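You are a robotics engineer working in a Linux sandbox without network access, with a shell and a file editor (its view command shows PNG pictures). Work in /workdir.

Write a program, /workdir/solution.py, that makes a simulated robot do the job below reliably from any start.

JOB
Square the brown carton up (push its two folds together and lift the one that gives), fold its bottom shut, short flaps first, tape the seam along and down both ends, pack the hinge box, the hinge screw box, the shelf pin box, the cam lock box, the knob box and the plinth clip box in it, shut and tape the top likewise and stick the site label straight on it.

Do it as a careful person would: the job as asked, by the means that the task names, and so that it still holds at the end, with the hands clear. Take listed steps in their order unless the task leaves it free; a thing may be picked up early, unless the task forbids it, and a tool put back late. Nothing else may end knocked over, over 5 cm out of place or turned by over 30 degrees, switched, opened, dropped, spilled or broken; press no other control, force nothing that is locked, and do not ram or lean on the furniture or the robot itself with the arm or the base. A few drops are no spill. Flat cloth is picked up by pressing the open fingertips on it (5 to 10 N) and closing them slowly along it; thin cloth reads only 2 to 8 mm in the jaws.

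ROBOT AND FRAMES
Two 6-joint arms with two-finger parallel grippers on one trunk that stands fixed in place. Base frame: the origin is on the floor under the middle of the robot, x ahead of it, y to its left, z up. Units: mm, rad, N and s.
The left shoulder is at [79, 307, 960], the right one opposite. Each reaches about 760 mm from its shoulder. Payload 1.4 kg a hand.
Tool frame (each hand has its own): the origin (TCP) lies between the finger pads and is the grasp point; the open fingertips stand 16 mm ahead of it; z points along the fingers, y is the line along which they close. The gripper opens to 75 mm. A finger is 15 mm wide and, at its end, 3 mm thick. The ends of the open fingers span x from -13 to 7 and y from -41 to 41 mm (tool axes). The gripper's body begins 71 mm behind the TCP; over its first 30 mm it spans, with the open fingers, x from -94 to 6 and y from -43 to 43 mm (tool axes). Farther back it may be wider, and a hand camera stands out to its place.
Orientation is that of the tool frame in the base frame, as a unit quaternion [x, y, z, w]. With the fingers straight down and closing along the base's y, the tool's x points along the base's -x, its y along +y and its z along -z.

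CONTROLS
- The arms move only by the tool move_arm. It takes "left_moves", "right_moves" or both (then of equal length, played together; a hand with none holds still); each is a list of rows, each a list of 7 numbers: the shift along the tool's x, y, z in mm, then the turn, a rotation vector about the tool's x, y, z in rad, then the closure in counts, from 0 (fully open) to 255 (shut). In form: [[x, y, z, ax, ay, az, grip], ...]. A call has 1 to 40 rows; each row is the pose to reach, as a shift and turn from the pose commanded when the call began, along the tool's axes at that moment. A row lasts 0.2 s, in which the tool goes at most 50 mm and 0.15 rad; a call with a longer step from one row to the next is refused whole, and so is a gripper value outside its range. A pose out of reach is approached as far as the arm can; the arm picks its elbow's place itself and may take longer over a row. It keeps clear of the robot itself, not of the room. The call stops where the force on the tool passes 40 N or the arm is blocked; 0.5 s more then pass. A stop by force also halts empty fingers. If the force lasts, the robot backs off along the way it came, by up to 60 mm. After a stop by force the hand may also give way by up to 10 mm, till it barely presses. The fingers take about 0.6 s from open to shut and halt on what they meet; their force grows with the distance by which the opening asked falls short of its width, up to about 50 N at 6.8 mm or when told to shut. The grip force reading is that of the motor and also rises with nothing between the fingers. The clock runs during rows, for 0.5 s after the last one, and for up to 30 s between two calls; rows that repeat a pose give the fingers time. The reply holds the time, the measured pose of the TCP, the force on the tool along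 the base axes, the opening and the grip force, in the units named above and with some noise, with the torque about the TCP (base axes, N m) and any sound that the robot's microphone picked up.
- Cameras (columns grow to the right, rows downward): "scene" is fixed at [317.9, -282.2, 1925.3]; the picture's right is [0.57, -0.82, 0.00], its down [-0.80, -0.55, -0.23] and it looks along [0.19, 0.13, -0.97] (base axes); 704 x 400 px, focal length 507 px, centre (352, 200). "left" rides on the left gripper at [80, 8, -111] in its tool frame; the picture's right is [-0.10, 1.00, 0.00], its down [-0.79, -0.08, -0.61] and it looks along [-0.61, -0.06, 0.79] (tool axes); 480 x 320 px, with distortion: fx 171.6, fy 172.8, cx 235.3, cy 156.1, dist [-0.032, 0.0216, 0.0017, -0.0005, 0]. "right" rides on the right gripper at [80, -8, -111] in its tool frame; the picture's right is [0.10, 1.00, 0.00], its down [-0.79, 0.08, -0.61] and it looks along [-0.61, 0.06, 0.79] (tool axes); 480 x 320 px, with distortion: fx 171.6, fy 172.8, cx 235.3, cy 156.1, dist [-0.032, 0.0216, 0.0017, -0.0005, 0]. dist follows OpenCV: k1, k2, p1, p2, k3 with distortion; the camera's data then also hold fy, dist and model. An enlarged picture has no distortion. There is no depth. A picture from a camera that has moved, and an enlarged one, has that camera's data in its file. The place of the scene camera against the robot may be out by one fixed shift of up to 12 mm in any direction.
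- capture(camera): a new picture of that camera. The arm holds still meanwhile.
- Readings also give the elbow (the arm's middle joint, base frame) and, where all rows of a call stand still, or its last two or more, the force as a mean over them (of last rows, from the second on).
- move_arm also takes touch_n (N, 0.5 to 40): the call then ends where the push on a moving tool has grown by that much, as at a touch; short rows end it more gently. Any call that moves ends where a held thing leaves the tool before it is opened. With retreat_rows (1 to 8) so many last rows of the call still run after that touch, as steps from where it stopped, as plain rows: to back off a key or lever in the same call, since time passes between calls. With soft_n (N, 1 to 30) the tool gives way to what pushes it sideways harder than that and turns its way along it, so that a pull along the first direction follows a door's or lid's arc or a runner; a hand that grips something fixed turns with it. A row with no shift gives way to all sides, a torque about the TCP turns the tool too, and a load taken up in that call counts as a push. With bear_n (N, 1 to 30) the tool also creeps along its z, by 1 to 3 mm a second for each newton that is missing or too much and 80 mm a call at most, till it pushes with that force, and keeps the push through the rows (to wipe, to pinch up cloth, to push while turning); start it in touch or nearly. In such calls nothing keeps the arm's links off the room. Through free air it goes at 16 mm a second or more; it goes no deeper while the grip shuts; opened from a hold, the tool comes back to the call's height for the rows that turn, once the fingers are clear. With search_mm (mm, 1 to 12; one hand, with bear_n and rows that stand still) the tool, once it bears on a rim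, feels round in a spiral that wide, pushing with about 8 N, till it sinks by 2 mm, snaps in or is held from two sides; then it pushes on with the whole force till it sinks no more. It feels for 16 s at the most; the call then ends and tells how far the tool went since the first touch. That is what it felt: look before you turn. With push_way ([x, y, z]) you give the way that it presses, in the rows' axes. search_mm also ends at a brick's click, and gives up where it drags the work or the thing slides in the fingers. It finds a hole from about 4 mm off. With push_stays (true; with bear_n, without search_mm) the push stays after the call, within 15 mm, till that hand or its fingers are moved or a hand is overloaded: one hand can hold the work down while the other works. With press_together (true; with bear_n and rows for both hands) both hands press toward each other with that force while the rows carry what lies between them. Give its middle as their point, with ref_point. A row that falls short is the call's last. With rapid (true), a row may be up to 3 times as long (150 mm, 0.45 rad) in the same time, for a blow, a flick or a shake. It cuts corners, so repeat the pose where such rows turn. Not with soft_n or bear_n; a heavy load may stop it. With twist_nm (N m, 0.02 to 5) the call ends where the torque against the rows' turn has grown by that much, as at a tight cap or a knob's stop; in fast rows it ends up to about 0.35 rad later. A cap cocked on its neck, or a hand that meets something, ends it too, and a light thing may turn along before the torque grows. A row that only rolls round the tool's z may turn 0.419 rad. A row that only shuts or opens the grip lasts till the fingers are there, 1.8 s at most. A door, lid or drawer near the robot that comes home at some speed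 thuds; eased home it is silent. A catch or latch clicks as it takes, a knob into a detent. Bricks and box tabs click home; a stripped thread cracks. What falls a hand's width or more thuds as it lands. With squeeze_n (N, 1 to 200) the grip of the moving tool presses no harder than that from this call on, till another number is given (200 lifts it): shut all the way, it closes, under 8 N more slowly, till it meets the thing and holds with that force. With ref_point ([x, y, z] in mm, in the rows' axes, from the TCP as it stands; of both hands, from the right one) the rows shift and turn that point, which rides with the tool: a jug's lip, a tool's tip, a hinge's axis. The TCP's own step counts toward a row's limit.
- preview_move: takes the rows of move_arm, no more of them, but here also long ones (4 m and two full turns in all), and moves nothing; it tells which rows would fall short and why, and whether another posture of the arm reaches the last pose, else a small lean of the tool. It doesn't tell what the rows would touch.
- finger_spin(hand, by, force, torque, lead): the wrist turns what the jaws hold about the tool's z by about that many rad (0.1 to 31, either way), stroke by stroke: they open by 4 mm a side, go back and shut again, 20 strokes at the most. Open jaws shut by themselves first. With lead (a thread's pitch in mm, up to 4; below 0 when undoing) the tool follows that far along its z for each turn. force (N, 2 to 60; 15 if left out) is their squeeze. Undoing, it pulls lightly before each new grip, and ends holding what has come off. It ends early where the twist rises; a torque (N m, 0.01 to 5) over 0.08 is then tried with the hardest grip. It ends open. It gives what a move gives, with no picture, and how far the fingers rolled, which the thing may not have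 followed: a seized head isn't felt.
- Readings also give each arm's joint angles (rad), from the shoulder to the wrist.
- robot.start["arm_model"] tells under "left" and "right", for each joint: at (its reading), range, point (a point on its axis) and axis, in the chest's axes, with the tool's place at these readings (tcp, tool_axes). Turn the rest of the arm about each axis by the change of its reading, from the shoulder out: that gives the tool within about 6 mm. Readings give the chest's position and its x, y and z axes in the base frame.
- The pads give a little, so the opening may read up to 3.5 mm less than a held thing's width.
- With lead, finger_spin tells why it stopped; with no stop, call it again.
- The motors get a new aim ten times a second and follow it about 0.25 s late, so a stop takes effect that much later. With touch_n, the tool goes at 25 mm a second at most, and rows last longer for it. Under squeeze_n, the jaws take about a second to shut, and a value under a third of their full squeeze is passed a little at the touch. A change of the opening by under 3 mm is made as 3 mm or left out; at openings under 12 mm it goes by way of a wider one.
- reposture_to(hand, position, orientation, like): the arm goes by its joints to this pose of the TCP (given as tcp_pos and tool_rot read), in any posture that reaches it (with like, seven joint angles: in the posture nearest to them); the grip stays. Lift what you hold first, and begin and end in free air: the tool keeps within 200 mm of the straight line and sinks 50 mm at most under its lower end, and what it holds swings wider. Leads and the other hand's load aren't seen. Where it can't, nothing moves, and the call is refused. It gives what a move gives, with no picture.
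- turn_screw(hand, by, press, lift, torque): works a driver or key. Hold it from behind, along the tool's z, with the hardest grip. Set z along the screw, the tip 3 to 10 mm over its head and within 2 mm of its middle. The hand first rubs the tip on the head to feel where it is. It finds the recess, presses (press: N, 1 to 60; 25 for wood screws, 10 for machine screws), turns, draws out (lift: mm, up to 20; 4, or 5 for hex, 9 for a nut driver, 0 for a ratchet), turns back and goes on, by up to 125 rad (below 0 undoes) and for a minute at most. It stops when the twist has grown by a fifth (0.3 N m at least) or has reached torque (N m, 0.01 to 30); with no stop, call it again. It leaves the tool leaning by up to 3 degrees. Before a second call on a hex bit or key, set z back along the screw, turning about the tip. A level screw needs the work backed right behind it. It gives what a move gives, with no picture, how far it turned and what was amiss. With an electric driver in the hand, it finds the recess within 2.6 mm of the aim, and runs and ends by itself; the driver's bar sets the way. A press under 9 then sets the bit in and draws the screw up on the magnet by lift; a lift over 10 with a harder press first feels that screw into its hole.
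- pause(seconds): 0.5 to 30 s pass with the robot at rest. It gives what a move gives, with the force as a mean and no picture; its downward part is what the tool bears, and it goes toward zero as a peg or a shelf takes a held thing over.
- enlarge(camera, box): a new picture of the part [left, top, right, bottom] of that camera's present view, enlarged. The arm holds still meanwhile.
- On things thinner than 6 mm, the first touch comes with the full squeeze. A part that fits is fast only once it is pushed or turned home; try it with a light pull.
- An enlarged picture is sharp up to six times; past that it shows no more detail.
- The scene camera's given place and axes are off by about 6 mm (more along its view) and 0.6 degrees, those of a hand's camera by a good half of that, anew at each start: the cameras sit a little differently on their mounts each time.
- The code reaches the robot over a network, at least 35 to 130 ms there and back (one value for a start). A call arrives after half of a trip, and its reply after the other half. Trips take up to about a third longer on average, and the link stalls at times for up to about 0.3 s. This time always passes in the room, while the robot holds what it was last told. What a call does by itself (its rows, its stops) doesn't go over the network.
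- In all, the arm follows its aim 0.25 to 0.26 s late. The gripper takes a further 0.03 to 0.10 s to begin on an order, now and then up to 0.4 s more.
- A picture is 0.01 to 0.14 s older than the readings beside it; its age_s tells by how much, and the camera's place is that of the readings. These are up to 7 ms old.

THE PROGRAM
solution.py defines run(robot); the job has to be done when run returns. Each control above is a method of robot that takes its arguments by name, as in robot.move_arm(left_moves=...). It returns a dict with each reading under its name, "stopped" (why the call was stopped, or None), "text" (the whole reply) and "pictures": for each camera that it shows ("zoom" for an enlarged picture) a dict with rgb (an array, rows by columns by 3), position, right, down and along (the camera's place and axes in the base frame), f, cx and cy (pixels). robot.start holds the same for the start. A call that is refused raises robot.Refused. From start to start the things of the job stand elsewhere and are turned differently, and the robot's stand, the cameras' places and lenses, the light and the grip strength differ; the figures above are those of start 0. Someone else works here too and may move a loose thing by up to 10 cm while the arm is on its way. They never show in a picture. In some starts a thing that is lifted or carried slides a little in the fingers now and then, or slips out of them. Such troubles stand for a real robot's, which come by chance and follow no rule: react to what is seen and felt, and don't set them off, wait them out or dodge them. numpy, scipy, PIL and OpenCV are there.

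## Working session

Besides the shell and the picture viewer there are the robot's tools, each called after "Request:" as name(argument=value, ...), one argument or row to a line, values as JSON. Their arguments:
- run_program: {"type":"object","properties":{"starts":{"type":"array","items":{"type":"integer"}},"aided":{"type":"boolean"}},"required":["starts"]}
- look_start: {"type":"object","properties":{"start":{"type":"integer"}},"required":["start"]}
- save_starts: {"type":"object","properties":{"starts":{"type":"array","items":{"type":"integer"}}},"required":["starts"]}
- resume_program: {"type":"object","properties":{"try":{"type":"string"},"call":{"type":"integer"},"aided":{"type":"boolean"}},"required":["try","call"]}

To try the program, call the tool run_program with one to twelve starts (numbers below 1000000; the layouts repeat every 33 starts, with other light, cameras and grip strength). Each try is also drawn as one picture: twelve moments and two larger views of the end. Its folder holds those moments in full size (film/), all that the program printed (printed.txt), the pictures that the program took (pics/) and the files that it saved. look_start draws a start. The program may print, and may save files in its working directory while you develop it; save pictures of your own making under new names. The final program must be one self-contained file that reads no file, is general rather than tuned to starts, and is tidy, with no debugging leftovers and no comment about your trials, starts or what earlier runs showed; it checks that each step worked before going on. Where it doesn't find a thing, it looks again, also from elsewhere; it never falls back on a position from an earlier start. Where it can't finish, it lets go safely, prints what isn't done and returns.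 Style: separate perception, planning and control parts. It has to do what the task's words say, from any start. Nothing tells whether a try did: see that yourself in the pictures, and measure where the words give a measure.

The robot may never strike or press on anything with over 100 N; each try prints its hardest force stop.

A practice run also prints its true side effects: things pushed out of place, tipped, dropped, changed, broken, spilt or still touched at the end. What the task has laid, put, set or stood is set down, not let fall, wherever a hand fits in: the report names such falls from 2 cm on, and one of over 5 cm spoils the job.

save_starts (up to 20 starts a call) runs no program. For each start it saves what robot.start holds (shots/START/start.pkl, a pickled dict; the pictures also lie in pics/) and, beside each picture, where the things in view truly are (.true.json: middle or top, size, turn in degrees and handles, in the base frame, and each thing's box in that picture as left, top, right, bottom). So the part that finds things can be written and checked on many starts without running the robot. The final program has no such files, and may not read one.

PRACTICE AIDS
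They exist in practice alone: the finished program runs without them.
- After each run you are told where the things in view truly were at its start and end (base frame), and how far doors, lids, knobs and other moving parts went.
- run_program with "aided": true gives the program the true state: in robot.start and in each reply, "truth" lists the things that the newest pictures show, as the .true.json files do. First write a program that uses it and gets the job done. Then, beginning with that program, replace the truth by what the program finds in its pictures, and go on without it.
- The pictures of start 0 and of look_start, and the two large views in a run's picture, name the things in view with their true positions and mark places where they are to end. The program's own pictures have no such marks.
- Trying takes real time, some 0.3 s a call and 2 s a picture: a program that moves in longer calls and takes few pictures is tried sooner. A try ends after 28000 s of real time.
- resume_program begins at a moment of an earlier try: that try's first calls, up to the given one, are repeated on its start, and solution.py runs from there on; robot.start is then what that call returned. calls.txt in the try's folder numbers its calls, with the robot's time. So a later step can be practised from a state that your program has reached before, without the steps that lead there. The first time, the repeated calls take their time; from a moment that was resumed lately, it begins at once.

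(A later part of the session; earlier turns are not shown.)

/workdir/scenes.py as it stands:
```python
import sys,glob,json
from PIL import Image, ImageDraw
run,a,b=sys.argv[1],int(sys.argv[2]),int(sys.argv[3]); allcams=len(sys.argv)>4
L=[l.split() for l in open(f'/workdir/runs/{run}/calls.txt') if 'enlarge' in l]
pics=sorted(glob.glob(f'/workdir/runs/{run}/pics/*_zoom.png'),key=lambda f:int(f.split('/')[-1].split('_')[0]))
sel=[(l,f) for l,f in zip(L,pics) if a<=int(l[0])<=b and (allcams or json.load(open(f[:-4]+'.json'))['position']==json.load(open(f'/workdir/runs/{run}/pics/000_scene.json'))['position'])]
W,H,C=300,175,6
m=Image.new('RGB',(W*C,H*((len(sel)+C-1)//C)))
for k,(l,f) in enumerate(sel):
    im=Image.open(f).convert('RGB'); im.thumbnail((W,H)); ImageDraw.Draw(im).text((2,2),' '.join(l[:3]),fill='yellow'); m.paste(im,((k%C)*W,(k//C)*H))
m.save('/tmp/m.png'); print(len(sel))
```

Request:
run_program(
  starts=[188,189,190,191,192,193,194,195],
)

```text
start 188: the program ran to its end; ended at 959 s after 583 calls; force stops 0; side effects: none; picture: runs/149_start188/film.png
truly, at the start (base frame, mm): brown carton middle [545.0, -170.0, 742.0], turned -90.0 degrees; hinge box middle [432.0, 170.0, 758.0], turned -88.0 degrees; brown carton inside top [500.0, -170.0, 828.0], turned -90.0 degrees; hinge screw box middle [432.0, 91.0, 756.0], turned -92.0 degrees; shelf pin box middle [502.0, 250.0, 754.0], turned -74.0 degrees; cam lock box middle [542.0, 170.0, 757.0], turned -88.0 degrees; knob box middle [577.0, 16.0, 759.0], turned -168.0 degrees; plinth clip box middle [374.0, 7.0, 757.0], turned 178.0 degrees; site label middle [665.0, 75.0, 815.0], turned -90.0 degrees; brown carton left bottom flap middle [455.0, -135.0, 749.0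], turned to 0.0 degrees (shut 90.0, open 0.0); brown carton front bottom flap middle [451.0, -170.0, 742.0], turned to 0.0 degrees (shut 90.0, open 0.0); brown carton back bottom flap middle [451.0, -340.0, 752.0], turned to 0.0 degrees (shut 90.0, open 0.0); brown carton left wall middle [545.0, -135.0, 749.0], turned to 2.0 degrees (shut 90.0, open 0.0); brown carton back wall middle [545.0, -340.0, 752.0], turned to 178.0 degrees (shut 90.0, open 0.0); brown carton left top flap middle [635.0, -135.0, 749.0], turned to 0.0 degrees (shut 90.0, open 0.0); brown carton front top flap middle [639.0, -170.0, 742.0], turned to 0.0 degrees (shut 90.0, open 0.0)
truly, at the end (base frame, mm): brown carton middle [541.0, -288.0, 792.0], turned -68.0 degrees; hinge box middle [460.0, -392.0, 765.0], turned -159.0 degrees; hinge screw box middle [524.0, -377.0, 763.0], turned -158.0 degrees; shelf pin box middle [435.0, -323.0, 759.0], turned 24.0 degrees; cam lock box middle [491.0, -308.0, 762.0], turned -158.0 degrees; knob box middle [434.0, -338.0, 799.0], turned 21.0 degrees; plinth clip box middle [495.0, -322.0, 797.0], turned 23.0 degrees; site label middle [429.0, -337.0, 845.0], turned -159.0 degrees; brown carton back wall middle [380.0, -353.0, 792.0], turned to 90.5 degrees (shut 90.0, open 0.0)
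truly, parts that move: brown carton left bottom flap turns from 90 (shut) to 0 (open) degrees: 0 at the start, 0 to 166.8 on the way, 89.7 at the end; brown carton front bottom flap turns from 90 (shut) to 0 (open) degrees: 0 at the start, -1.5 to 90.3 on the way, 90 at the end; brown carton back bottom flap turns from 90 (shut) to 0 (open) degrees: 0 at the start, -2.8 to 90.3 on the way, 90 at the end; brown carton left wall turns from 90 (shut) to 0 (open) degrees: 2 at the start, 2 to 135 on the way, 89.5 at the end; brown carton back wall turns from 90 (shut) to 0 (open) degrees: 178 at the start, 45 to 178 on the way, 90.5 at the end; brown carton left top flap turns from 90 (shut) to 0 (open) degrees: 0 at the start, -1.5 to 163.2 on the way, 90 at the end; brown carton front top flap turns from 90 (shut) to 0 (open) degrees: 0 at the start, -2.2 to 90.3 on the way, 90.2 at the end; brown carton right bottom flap turns from 90 (shut) to 0 (open) degrees: -0 at the start, -0 to 107.7 on the way, 89.7 at the end
The carton is packed, taped and labelled.

start 189: the program ran to its end; ended at 968 s after 574 calls; force stops 0; side effects: none; picture: runs/149_start189/film.png
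truly, at the start (base frame, mm): hinge box middle [296.0, 201.0, 758.0], turned -3.0 degrees; brown carton inside top [415.0, -102.0, 828.0], turned -112.0 degrees; hinge screw box middle [258.0, 329.0, 756.0], turned 64.0 degrees; shelf pin box middle [297.0, 63.0, 754.0], turned -98.0 degrees; cam lock box middle [496.0, 270.0, 757.0], turned 22.0 degrees; knob box middle [465.0, 128.0, 759.0], turned 158.0 degrees; plinth clip box middle [387.0, 295.0, 757.0], turned 118.0 degrees; site label middle [567.0, 130.0, 815.0], turned -108.0 degrees; brown carton front bottom flap middle [369.0, -83.0, 742.0], turned to 0.0 degrees (shut 90.0, open 0.0); brown carton left bottom flap middle [386.0, -52.0, 749.0], turned to 0.0 degrees (shut 90.0, open 0.0); brown carton back bottom flap middle [305.0, -241.0, 752.0], turned to 0.0 degrees (shut 90.0, open 0.0); brown carton left wall middle [469.0, -87.0, 749.0], turned to 2.0 degrees (shut 90.0, open 0.0); brown carton back wall middle [391.0, -276.0, 752.0], turned to 178.0 degrees (shut 90.0, open 0.0); brown carton left top flap middle [552.0, -121.0, 749.0], turned to 0.0 degrees (shut 90.0, open 0.0); brown carton front top flap middle [543.0, -155.0, 742.0], turned to 0.0 degrees (shut 90.0, open 0.0); brown carton back top flap middle [478.0, -312.0, 752.0], turned to 0.0 degrees (shut 90.0, open 0.0)
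truly, at the end (base frame, mm): hinge box middle [461.0, -383.0, 765.0], turned -159.0 degrees; brown carton inside top [467.0, -308.0, 748.0], turned -70.0 degrees; hinge screw box middle [527.0, -368.0, 763.0], turned 21.0 degrees; shelf pin box middle [437.0, -310.0, 759.0], turned 22.0 degrees; cam lock box middle [494.0, -297.0, 762.0], turned 22.0 degrees; knob box middle [437.0, -328.0, 799.0], turned -159.0 degrees; plinth clip box middle [499.0, -312.0, 797.0], turned 21.0 degrees; site label middle [432.0, -325.0, 845.0], turned -159.0 degrees; brown carton back wall middle [386.0, -340.0, 792.0], turned to 90.6 degrees (shut 90.0, open 0.0)
truly, parts that move: brown carton front bottom flap turns from 90 (shut) to 0 (open) degrees: 0 at the start, -1.5 to 90.3 on the way, 90 at the end; brown carton left bottom flap turns from 90 (shut) to 0 (open) degrees: 0 at the start, 0 to 163.1 on the way, 89.7 at the end; brown carton back bottom flap turns from 90 (shut) to 0 (open) degrees: 0 at the start, -4.3 to 90.3 on the way, 90 at the end; brown carton left wall turns from 90 (shut) to 0 (open) degrees: 2 at the start, 2 to 135 on the way, 89.4 at the end; brown carton back wall turns from 90 (shut) to 0 (open) degrees: 178 at the start, 45 to 178 on the way, 90.6 at the end; brown carton left top flap turns from 90 (shut) to 0 (open) degrees: 0 at the start, -1.5 to 163.3 on the way, 89.9 at the end; brown carton front top flap turns from 90 (shut) to 0 (open) degrees: 0 at the start, -1.8 to 90.3 on the way, 90.2 at the end; brown carton back top flap turns from 90 (shut) to 0 (open) degrees: 0 at the start, -0.7 to 90.3 on the way, 90.2 at the end
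The carton is packed, taped and labelled.

start 190: the program ran to its end; ended at 1006 s after 619 calls; force stops 0; side effects: none; picture: runs/149_start190/film.png
truly, at the start (base frame, mm): brown carton middle [494.0, -270.0, 742.0], turned -64.0 degrees; hinge box middle [511.0, 164.0, 758.0], turned -2.0 degrees; brown carton inside top [454.0, -289.0, 828.0], turned -64.0 degrees; hinge screw box middle [430.0, 43.0, 756.0], turned -86.0 degrees; shelf pin box middle [421.0, -82.0, 754.0], turned -172.0 degrees; cam lock box middle [696.0, 132.0, 757.0], turned -70.0 degrees; knob box middle [533.0, 63.0, 759.0], turned -69.0 degrees; plinth clip box middle [562.0, -29.0, 757.0], turned -83.0 degrees; site label middle [677.0, -7.0, 815.0], turned -117.0 degrees; brown carton left bottom flap middle [398.0, -278.0, 749.0], turned to 0.0 degrees (shut 90.0, open 0.0); brown carton front bottom flap middle [410.0, -311.0, 742.0], turned to 0.0 degrees (shut 90.0, open 0.0); brown carton left wall middle [479.0, -238.0, 749.0], turned to 2.0 degrees (shut 90.0, open 0.0); brown carton left top flap middle [560.0, -199.0, 749.0], turned to 0.0 degrees (shut 90.0, open 0.0); brown carton front top flap middle [579.0, -229.0, 742.0], turned to 0.0 degrees (shut 90.0, open 0.0); brown carton back bottom flap middle [485.0, -464.0, 752.0], turned to 0.0 degrees (shut 90.0, open 0.0)
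truly, at the end (base frame, mm): brown carton middle [546.0, -267.0, 792.0], turned -66.0 degrees; hinge box middle [464.0, -377.0, 765.0], turned -156.0 degrees; hinge screw box middle [526.0, -358.0, 763.0], turned -159.0 degrees; shelf pin box middle [437.0, -310.0, 759.0], turned -154.0 degrees; knob box middle [489.0, -289.0, 764.0], turned -154.0 degrees; plinth clip box middle [439.0, -322.0, 797.0], turned -156.0 degrees; site label middle [434.0, -320.0, 845.0], turned -156.0 degrees
truly, parts that move: brown carton left bottom flap turns from 90 (shut) to 0 (open) degrees: 0 at the start, 0 to 160.6 on the way, 89.7 at the end; brown carton front bottom flap turns from 90 (shut) to 0 (open) degrees: 0 at the start, -1.4 to 90.3 on the way, 90 at the end; brown carton left wall turns from 90 (shut) to 0 (open) degrees: 2 at the start, 2 to 135 on the way, 90.5 at the end; brown carton left top flap turns from 90 (shut) to 0 (open) degrees: 0 at the start, -1.4 to 157.8 on the way, 89.9 at the end; brown carton front top flap turns from 90 (shut) to 0 (open) degrees: 0 at the start, -2 to 90.3 on the way, 90.2 at the end; brown carton back bottom flap turns from 90 (shut) to 0 (open) degrees: 0 at the start, -1.5 to 90.3 on the way, 90 at the end; brown carton back wall turns from 90 (shut) to 0 (open) degrees: 178 at the start, 45 to 178 on the way, 89.5 at the end; brown carton back top flap turns from 90 (shut) to 0 (open) degrees: 0 at the start, -0.7 to 90.3 on the way, 90.2 at the end
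The carton is packed, taped and labelled.

start 191: the program ran to its end; ended at 981 s after 619 calls; force stops 0; side effects: none; picture: runs/149_start191/film.png
truly, at the start (base frame, mm): brown carton middle [488.0, -120.0, 742.0], turned -87.0 degrees; hinge box middle [365.0, 301.0, 758.0], turned 24.0 degrees; brown carton inside top [443.0, -123.0, 828.0], turned -87.0 degrees; hinge screw box middle [362.0, 57.0, 756.0], turned -61.0 degrees; shelf pin box middle [480.0, 316.0, 754.0], turned 172.0 degrees; cam lock box middle [469.0, 68.0, 757.0], turned -58.0 degrees; knob box middle [388.0, 168.0, 759.0], turned -79.0 degrees; plinth clip box middle [632.0, 281.0, 757.0], turned -151.0 degrees; site label middle [644.0, 118.0, 815.0], turned -85.0 degrees; brown carton left bottom flap middle [396.0, -90.0, 749.0], turned to 0.0 degrees (shut 90.0, open 0.0); brown carton front bottom flap middle [394.0, -126.0, 742.0], turned to 0.0 degrees (shut 90.0, open 0.0); brown carton back bottom flap middle [403.0, -295.0, 752.0], turned to 0.0 degrees (shut 90.0, open 0.0); brown carton left wall middle [486.0, -85.0, 749.0], turned to 2.0 degrees (shut 90.0, open 0.0); brown carton back wall middle [497.0, -290.0, 752.0], turned to 178.0 degrees (shut 90.0, open 0.0); brown carton left top flap middle [576.0, -80.0, 749.0], turned to 0.0 degrees (shut 90.0, open 0.0); brown carton front top flap middle [581.0, -115.0, 742.0], turned to 0.0 degrees (shut 90.0, open 0.0)
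truly, at the end (base frame, mm): brown carton middle [544.0, -255.0, 792.0], turned -69.0 degrees; hinge box middle [460.0, -361.0, 765.0], turned 20.0 degrees; brown carton inside top [464.0, -286.0, 748.0], turned -69.0 degrees; hinge screw box middle [524.0, -346.0, 763.0], turned -160.0 degrees; shelf pin box middle [434.0, -293.0, 759.0], turned 26.0 degrees; cam lock box middle [491.0, -275.0, 762.0], turned -158.0 degrees; knob box middle [436.0, -307.0, 799.0], turned -159.0 degrees; plinth clip box middle [497.0, -294.0, 797.0], turned -157.0 degrees; site label middle [431.0, -303.0, 845.0], turned -159.0 degrees; brown carton back wall middle [383.0, -319.0, 792.0], turned to 90.5 degrees (shut 90.0, open 0.0)
truly, parts that move: brown carton left bottom flap turns from 90 (shut) to 0 (open) degrees: 0 at the start, 0 to 166.8 on the way, 89.7 at the end; brown carton front bottom flap turns from 90 (shut) to 0 (open) degrees: 0 at the start, -1.5 to 90.3 on the way, 90 at the end; brown carton back bottom flap turns from 90 (shut) to 0 (open) degrees: 0 at the start, -4.3 to 90.3 on the way, 90 at the end; brown carton left wall turns from 90 (shut) to 0 (open) degrees: 2 at the start, 2 to 135 on the way, 89.5 at the end; brown carton back wall turns from 90 (shut) to 0 (open) degrees: 178 at the start, 45 to 178 on the way, 90.5 at the end; brown carton left top flap turns from 90 (shut) to 0 (open) degrees: 0 at the start, -1.4 to 164.4 on the way, 90 at the end; brown carton front top flap turns from 90 (shut) to 0 (open) degrees: 0 at the start, -3.2 to 90.3 on the way, 90.2 at the end; brown carton back top flap turns from 90 (shut) to 0 (open) degrees: 0 at the start, -0.6 to 90.3 on the way, 90.2 at the end
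Trying again, since stopped in row 5 (left hand): the held thing left the tool; the commanded pose is now the measured one.
The carton is packed, taped and labelled.

start 192: the program ran to its end; ended at 934 s after 586 calls; force stops 0; side effects: none; picture: runs/149_start192/film.png
truly, at the start (base frame, mm): brown carton middle [484.0, -246.0, 742.0], turned -92.0 degrees; hinge box middle [363.0, 156.0, 758.0], turned 136.0 degrees; brown carton inside top [439.0, -245.0, 828.0], turned -92.0 degrees; hinge screw box middle [365.0, 52.0, 756.0], turned 8.0 degrees; shelf pin box middle [486.0, 68.0, 754.0], turned 34.0 degrees; cam lock box middle [478.0, 202.0, 757.0], turned -32.0 degrees; knob box middle [535.0, -37.0, 759.0], turned -118.0 degrees; plinth clip box middle [409.0, -49.0, 757.0], turned 133.0 degrees; site label middle [668.0, 18.0, 815.0], turned -112.0 degrees; brown carton left bottom flap middle [395.0, -208.0, 749.0], turned to 0.0 degrees (shut 90.0, open 0.0); brown carton front bottom flap middle [390.0, -243.0, 742.0], turned to 0.0 degrees (shut 90.0, open 0.0); brown carton left wall middle [485.0, -211.0, 749.0], turned to 2.0 degrees (shut 90.0, open 0.0); brown carton back bottom flap middle [383.0, -412.0, 752.0], turned to 0.0 degrees (shut 90.0, open 0.0); brown carton back wall middle [477.0, -416.0, 752.0], turned to 178.0 degrees (shut 90.0, open 0.0); brown carton left top flap middle [575.0, -215.0, 749.0], turned to 0.0 degrees (shut 90.0, open 0.0); brown carton front top flap middle [577.0, -250.0, 742.0], turned to 0.0 degrees (shut 90.0, open 0.0)
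truly, at the end (base frame, mm): brown carton middle [550.0, -284.0, 792.0], turned -66.0 degrees; hinge box middle [474.0, -394.0, 765.0], turned 22.0 degrees; hinge screw box middle [535.0, -373.0, 763.0], turned -156.0 degrees; shelf pin box middle [445.0, -324.0, 759.0], turned 27.0 degrees; cam lock box middle [500.0, -306.0, 762.0], turned -156.0 degrees; knob box middle [447.0, -340.0, 799.0], turned -157.0 degrees; plinth clip box middle [506.0, -319.0, 797.0], turned 25.0 degrees; site label middle [438.0, -339.0, 845.0], turned -157.0 degrees; brown carton back wall middle [391.0, -355.0, 792.0], turned to 90.6 degrees (shut 90.0, open 0.0)
truly, parts that move: brown carton left bottom flap turns from 90 (shut) to 0 (open) degrees: 0 at the start, 0 to 165.5 on the way, 89.7 at the end; brown carton front bottom flap turns from 90 (shut) to 0 (open) degrees: 0 at the start, -1.5 to 90.3 on the way, 90 at the end; brown carton left wall turns from 90 (shut) to 0 (open) degrees: 2 at the start, 2 to 135 on the way, 89.4 at the end; brown carton back bottom flap turns from 90 (shut) to 0 (open) degrees: 0 at the start, -4.3 to 90.3 on the way, 90 at the end; brown carton back wall turns from 90 (shut) to 0 (open) degrees: 178 at the start, 45 to 178 on the way, 90.6 at the end; brown carton left top flap turns from 90 (shut) to 0 (open) degrees: 0 at the start, -1.5 to 163 on the way, 89.9 at the end; brown carton front top flap turns from 90 (shut) to 0 (open) degrees: 0 at the start, -1.8 to 90.3 on the way, 90.2 at the end; brown carton back top flap turns from 90 (shut) to 0 (open) degrees: 0 at the start, -0.5 to 90.3 on the way, 90.2 at the end
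Trying again, since stopped in row 5 (right hand): the held thing left the tool; the commanded pose is now the measured one.
Trying again, since the fingers did not close on the hinge screw box as they should.
The carton is packed, taped and labelled.

start 193: the program ran to its end; ended at 992 s after 594 calls; force stops 0; side effects: none; picture: runs/149_start193/film.png
truly, at the start (base frame, mm): hinge box middle [290.0, 158.0, 758.0], turned -22.0 degrees; brown carton inside top [350.0, -220.0, 828.0], turned -90.0 degrees; hinge screw box middle [227.0, 48.0, 756.0], turned -4.0 degrees; shelf pin box middle [282.0, -38.0, 754.0], turned -89.0 degrees; cam lock box middle [382.0, 217.0, 757.0], turned 86.0 degrees; knob box middle [392.0, 41.0, 759.0], turned -92.0 degrees; plinth clip box middle [371.0, -59.0, 757.0], turned 106.0 degrees; site label middle [515.0, 25.0, 815.0], turned -90.0 degrees; brown carton front bottom flap middle [301.0, -220.0, 742.0], turned to 0.0 degrees (shut 90.0, open 0.0); brown carton left bottom flap middle [305.0, -185.0, 749.0], turned to 0.0 degrees (shut 90.0, open 0.0); brown carton left wall middle [395.0, -185.0, 749.0], turned to 2.0 degrees (shut 90.0, open 0.0); brown carton back bottom flap middle [301.0, -390.0, 752.0], turned to 0.0 degrees (shut 90.0, open 0.0); brown carton back wall middle [395.0, -390.0, 752.0], turned to 178.0 degrees (shut 90.0, open 0.0); brown carton left top flap middle [485.0, -185.0, 749.0], turned to 0.0 degrees (shut 90.0, open 0.0); brown carton front top flap middle [489.0, -220.0, 742.0], turned to 0.0 degrees (shut 90.0, open 0.0); label feeder middle [541.0, 25.0, 777.0], turned -90.0 degrees
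truly, at the end (base frame, mm): hinge box middle [491.0, -407.0, 765.0], turned -155.0 degrees; brown carton inside top [489.0, -330.0, 748.0], turned -65.0 degrees; hinge screw box middle [553.0, -383.0, 763.0], turned -154.0 degrees; shelf pin box middle [460.0, -339.0, 759.0], turned -153.0 degrees; cam lock box middle [514.0, -318.0, 762.0], turned 26.0 degrees; knob box middle [458.0, -355.0, 799.0], turned -156.0 degrees; plinth clip box middle [517.0, -334.0, 797.0], turned 26.0 degrees; site label middle [458.0, -350.0, 845.0], turned -155.0 degrees
truly, parts that move: brown carton front bottom flap turns from 90 (shut) to 0 (open) degrees: 0 at the start, -1.5 to 90.3 on the way, 90 at the end; brown carton left bottom flap turns from 90 (shut) to 0 (open) degrees: 0 at the start, 0 to 163.2 on the way, 89.7 at the end; brown carton left wall turns from 90 (shut) to 0 (open) degrees: 2 at the start, 2 to 135 on the way, 89.5 at the end; brown carton back bottom flap turns from 90 (shut) to 0 (open) degrees: 0 at the start, -4.2 to 90.3 on the way, 90 at the end; brown carton back wall turns from 90 (shut) to 0 (open) degrees: 178 at the start, 45 to 178 on the way, 90.5 at the end; brown carton left top flap turns from 90 (shut) to 0 (open) degrees: 0 at the start, -1.5 to 163.2 on the way, 89.9 at the end; brown carton front top flap turns from 90 (shut) to 0 (open) degrees: 0 at the start, -2.4 to 90.3 on the way, 90.2 at the end; brown carton back top flap turns from 90 (shut) to 0 (open) degrees: 0 at the start, -0.7 to 90.3 on the way, 90.2 at the end
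The carton is packed, taped and labelled.

start 194: the program ran to its end; ended at 947 s after 605 calls; force stops 0; side effects: none; picture: runs/149_start194/film.png
truly, at the start (base frame, mm): brown carton middle [378.0, -272.0, 742.0], turned -59.0 degrees; hinge box middle [264.0, 32.0, 758.0], turned 173.0 degrees; brown carton inside top [340.0, -295.0, 828.0], turned -59.0 degrees; hinge screw box middle [269.0, 162.0, 756.0], turned 112.0 degrees; shelf pin box middle [407.0, 1.0, 754.0], turned -12.0 degrees; cam lock box middle [378.0, 155.0, 757.0], turned -76.0 degrees; knob box middle [301.0, -55.0, 759.0], turned -80.0 degrees; plinth clip box middle [494.0, 138.0, 757.0], turned 133.0 degrees; site label middle [561.0, 8.0, 815.0], turned -104.0 degrees; brown carton left bottom flap middle [283.0, -288.0, 749.0], turned to 0.0 degrees (shut 90.0, open 0.0); brown carton front bottom flap middle [298.0, -320.0, 742.0], turned to 0.0 degrees (shut 90.0, open 0.0); brown carton left wall middle [360.0, -242.0, 749.0], turned to 2.0 degrees (shut 90.0, open 0.0); brown carton left top flap middle [437.0, -196.0, 749.0], turned to 0.0 degrees (shut 90.0, open 0.0); brown carton front top flap middle [459.0, -224.0, 742.0], turned to 0.0 degrees (shut 90.0, open 0.0); brown carton back bottom flap middle [385.0, -466.0, 752.0], turned to 0.0 degrees (shut 90.0, open 0.0); brown carton back wall middle [465.0, -418.0, 752.0], turned to 178.0 degrees (shut 90.0, open 0.0)
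truly, at the end (base frame, mm): brown carton middle [567.0, -285.0, 792.0], turned -67.0 degrees; hinge box middle [486.0, -393.0, 765.0], turned 22.0 degrees; brown carton inside top [488.0, -319.0, 748.0], turned -67.0 degrees; hinge screw box middle [549.0, -377.0, 763.0], turned 22.0 degrees; shelf pin box middle [457.0, -326.0, 759.0], turned -155.0 degrees; cam lock box middle [515.0, -308.0, 762.0], turned -155.0 degrees; knob box middle [457.0, -341.0, 799.0], turned -158.0 degrees; plinth clip box middle [519.0, -324.0, 797.0], turned 23.0 degrees; site label middle [456.0, -339.0, 845.0], turned -157.0 degrees
truly, parts that move: brown carton left bottom flap turns from 90 (shut) to 0 (open) degrees: 0 at the start, 0 to 166.8 on the way, 89.7 at the end; brown carton front bottom flap turns from 90 (shut) to 0 (open) degrees: 0 at the start, -2 to 90.3 on the way, 90 at the end; brown carton left wall turns from 90 (shut) to 0 (open) degrees: 2 at the start, 2 to 135 on the way, 89.6 at the end; brown carton left top flap turns from 90 (shut) to 0 (open) degrees: 0 at the start, -1.5 to 165.8 on the way, 89.9 at the end; brown carton front top flap turns from 90 (shut) to 0 (open) degrees: 0 at the start, -1.6 to 90.3 on the way, 90.2 at the end; brown carton back bottom flap turns from 90 (shut) to 0 (open) degrees: 0 at the start, -5.1 to 90.3 on the way, 90 at the end; brown carton back wall turns from 90 (shut) to 0 (open) degrees: 178 at the start, 45 to 178 on the way, 90.4 at the end; brown carton back top flap turns from 90 (shut) to 0 (open) degrees: 0 at the start, -0.7 to 90.3 on the way, 90.2 at the end
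Trying again, since stopped in row 6 (right hand): the held thing left the tool; the commanded pose is now the measured one.
The carton is packed, taped and labelled.

start 195: the program ran to its end; ended at 973 s after 599 calls; force stops 0; side effects: none; picture: runs/149_start195/film.png
truly, at the start (base frame, mm): brown carton middle [545.0, -170.0, 742.0], turned -90.0 degrees; hinge box middle [413.0, 225.0, 758.0], turned -53.0 degrees; brown carton inside top [500.0, -170.0, 828.0], turned -90.0 degrees; hinge screw box middle [561.0, 246.0, 756.0], turned 119.0 degrees; shelf pin box middle [435.0, -5.0, 754.0], turned -90.0 degrees; cam lock box middle [510.0, 14.0, 757.0], turned 176.0 degrees; knob box middle [542.0, 91.0, 759.0], turned -92.0 degrees; plinth clip box middle [665.0, 191.0, 757.0], turned -155.0 degrees; site label middle [665.0, 75.0, 815.0], turned -90.0 degrees; brown carton left bottom flap middle [455.0, -135.0, 749.0], turned to 0.0 degrees (shut 90.0, open 0.0); brown carton front bottom flap middle [451.0, -170.0, 742.0], turned to 0.0 degrees (shut 90.0, open 0.0); brown carton left wall middle [545.0, -135.0, 749.0], turned to 2.0 degrees (shut 90.0, open 0.0); brown carton back bottom flap middle [451.0, -340.0, 752.0], turned to 0.0 degrees (shut 90.0, open 0.0); brown carton back wall middle [545.0, -340.0, 752.0], turned to 178.0 degrees (shut 90.0, open 0.0); label feeder middle [691.0, 75.0, 777.0], turned -90.0 degrees; brown carton left top flap middle [635.0, -135.0, 749.0], turned to 0.0 degrees (shut 90.0, open 0.0)
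truly, at the end (base frame, mm): brown carton middle [552.0, -261.0, 792.0], turned -66.0 degrees; hinge box middle [475.0, -369.0, 765.0], turned -157.0 degrees; brown carton inside top [473.0, -297.0, 748.0], turned -66.0 degrees; hinge screw box middle [538.0, -351.0, 763.0], turned 24.0 degrees; shelf pin box middle [450.0, -301.0, 759.0], turned -155.0 degrees; cam lock box middle [503.0, -282.0, 762.0], turned -154.0 degrees; knob box middle [450.0, -317.0, 799.0], turned -157.0 degrees; plinth clip box middle [509.0, -300.0, 797.0], turned -154.0 degrees; site label middle [439.0, -315.0, 845.0], turned -157.0 degrees; brown carton back wall middle [393.0, -332.0, 792.0], turned to 89.9 degrees (shut 90.0, open 0.0)
truly, parts that move: brown carton left bottom flap turns from 90 (shut) to 0 (open) degrees: 0 at the start, 0 to 161.8 on the way, 89.7 at the end; brown carton front bottom flap turns from 90 (shut) to 0 (open) degrees: 0 at the start, -1.5 to 90.3 on the way, 90 at the end; brown carton left wall turns from 90 (shut) to 0 (open) degrees: 2 at the start, 2 to 135 on the way, 90.1 at the end; brown carton back bottom flap turns from 90 (shut) to 0 (open) degrees: 0 at the start, -3.5 to 90.3 on the way, 90 at the end; brown carton back wall turns from 90 (shut) to 0 (open) degrees: 178 at the start, 45 to 178 on the way, 89.9 at the end; brown carton left top flap turns from 90 (shut) to 0 (open) degrees: 0 at the start, -1.8 to 160.5 on the way, 89.9 at the end; brown carton front top flap turns from 90 (shut) to 0 (open) degrees: 0 at the start, -2 to 90.3 on the way, 90.2 at the end; brown carton back top flap turns from 90 (shut) to 0 (open) degrees: 0 at the start, -0.9 to 90.3 on the way, 90.2 at the end
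The carton is packed, taped and labelled.
```

```bash
cd /workdir; cat ends.py; python3 ends.py 149; python3 scenes.py 149_start190 400 500
```

```text
import sys,glob
from PIL import Image
ds=sorted(glob.glob('/workdir/runs/%s_start*'%sys.argv[1]))
ims=[Image.open(d+'/film.png').convert('RGB').crop((0,610,640,990)) for d in ds]
for part in range(0,len(ims),4):
    m=Image.new('RGB',(1280,760))
    for k,im in enumerate(ims[part:part+4]): m.paste(im,((k%2)*640,(k//2)*380))
    m.save('/tmp/ends%d.png'%(part//4))
print(ds)
['/workdir/runs/149_start188', '/workdir/runs/149_start189', '/workdir/runs/149_start190', '/workdir/runs/149_start191', '/workdir/runs/149_start192', '/workdir/runs/149_start193', '/workdir/runs/149_start194', '/workdir/runs/149_start195']
15
```

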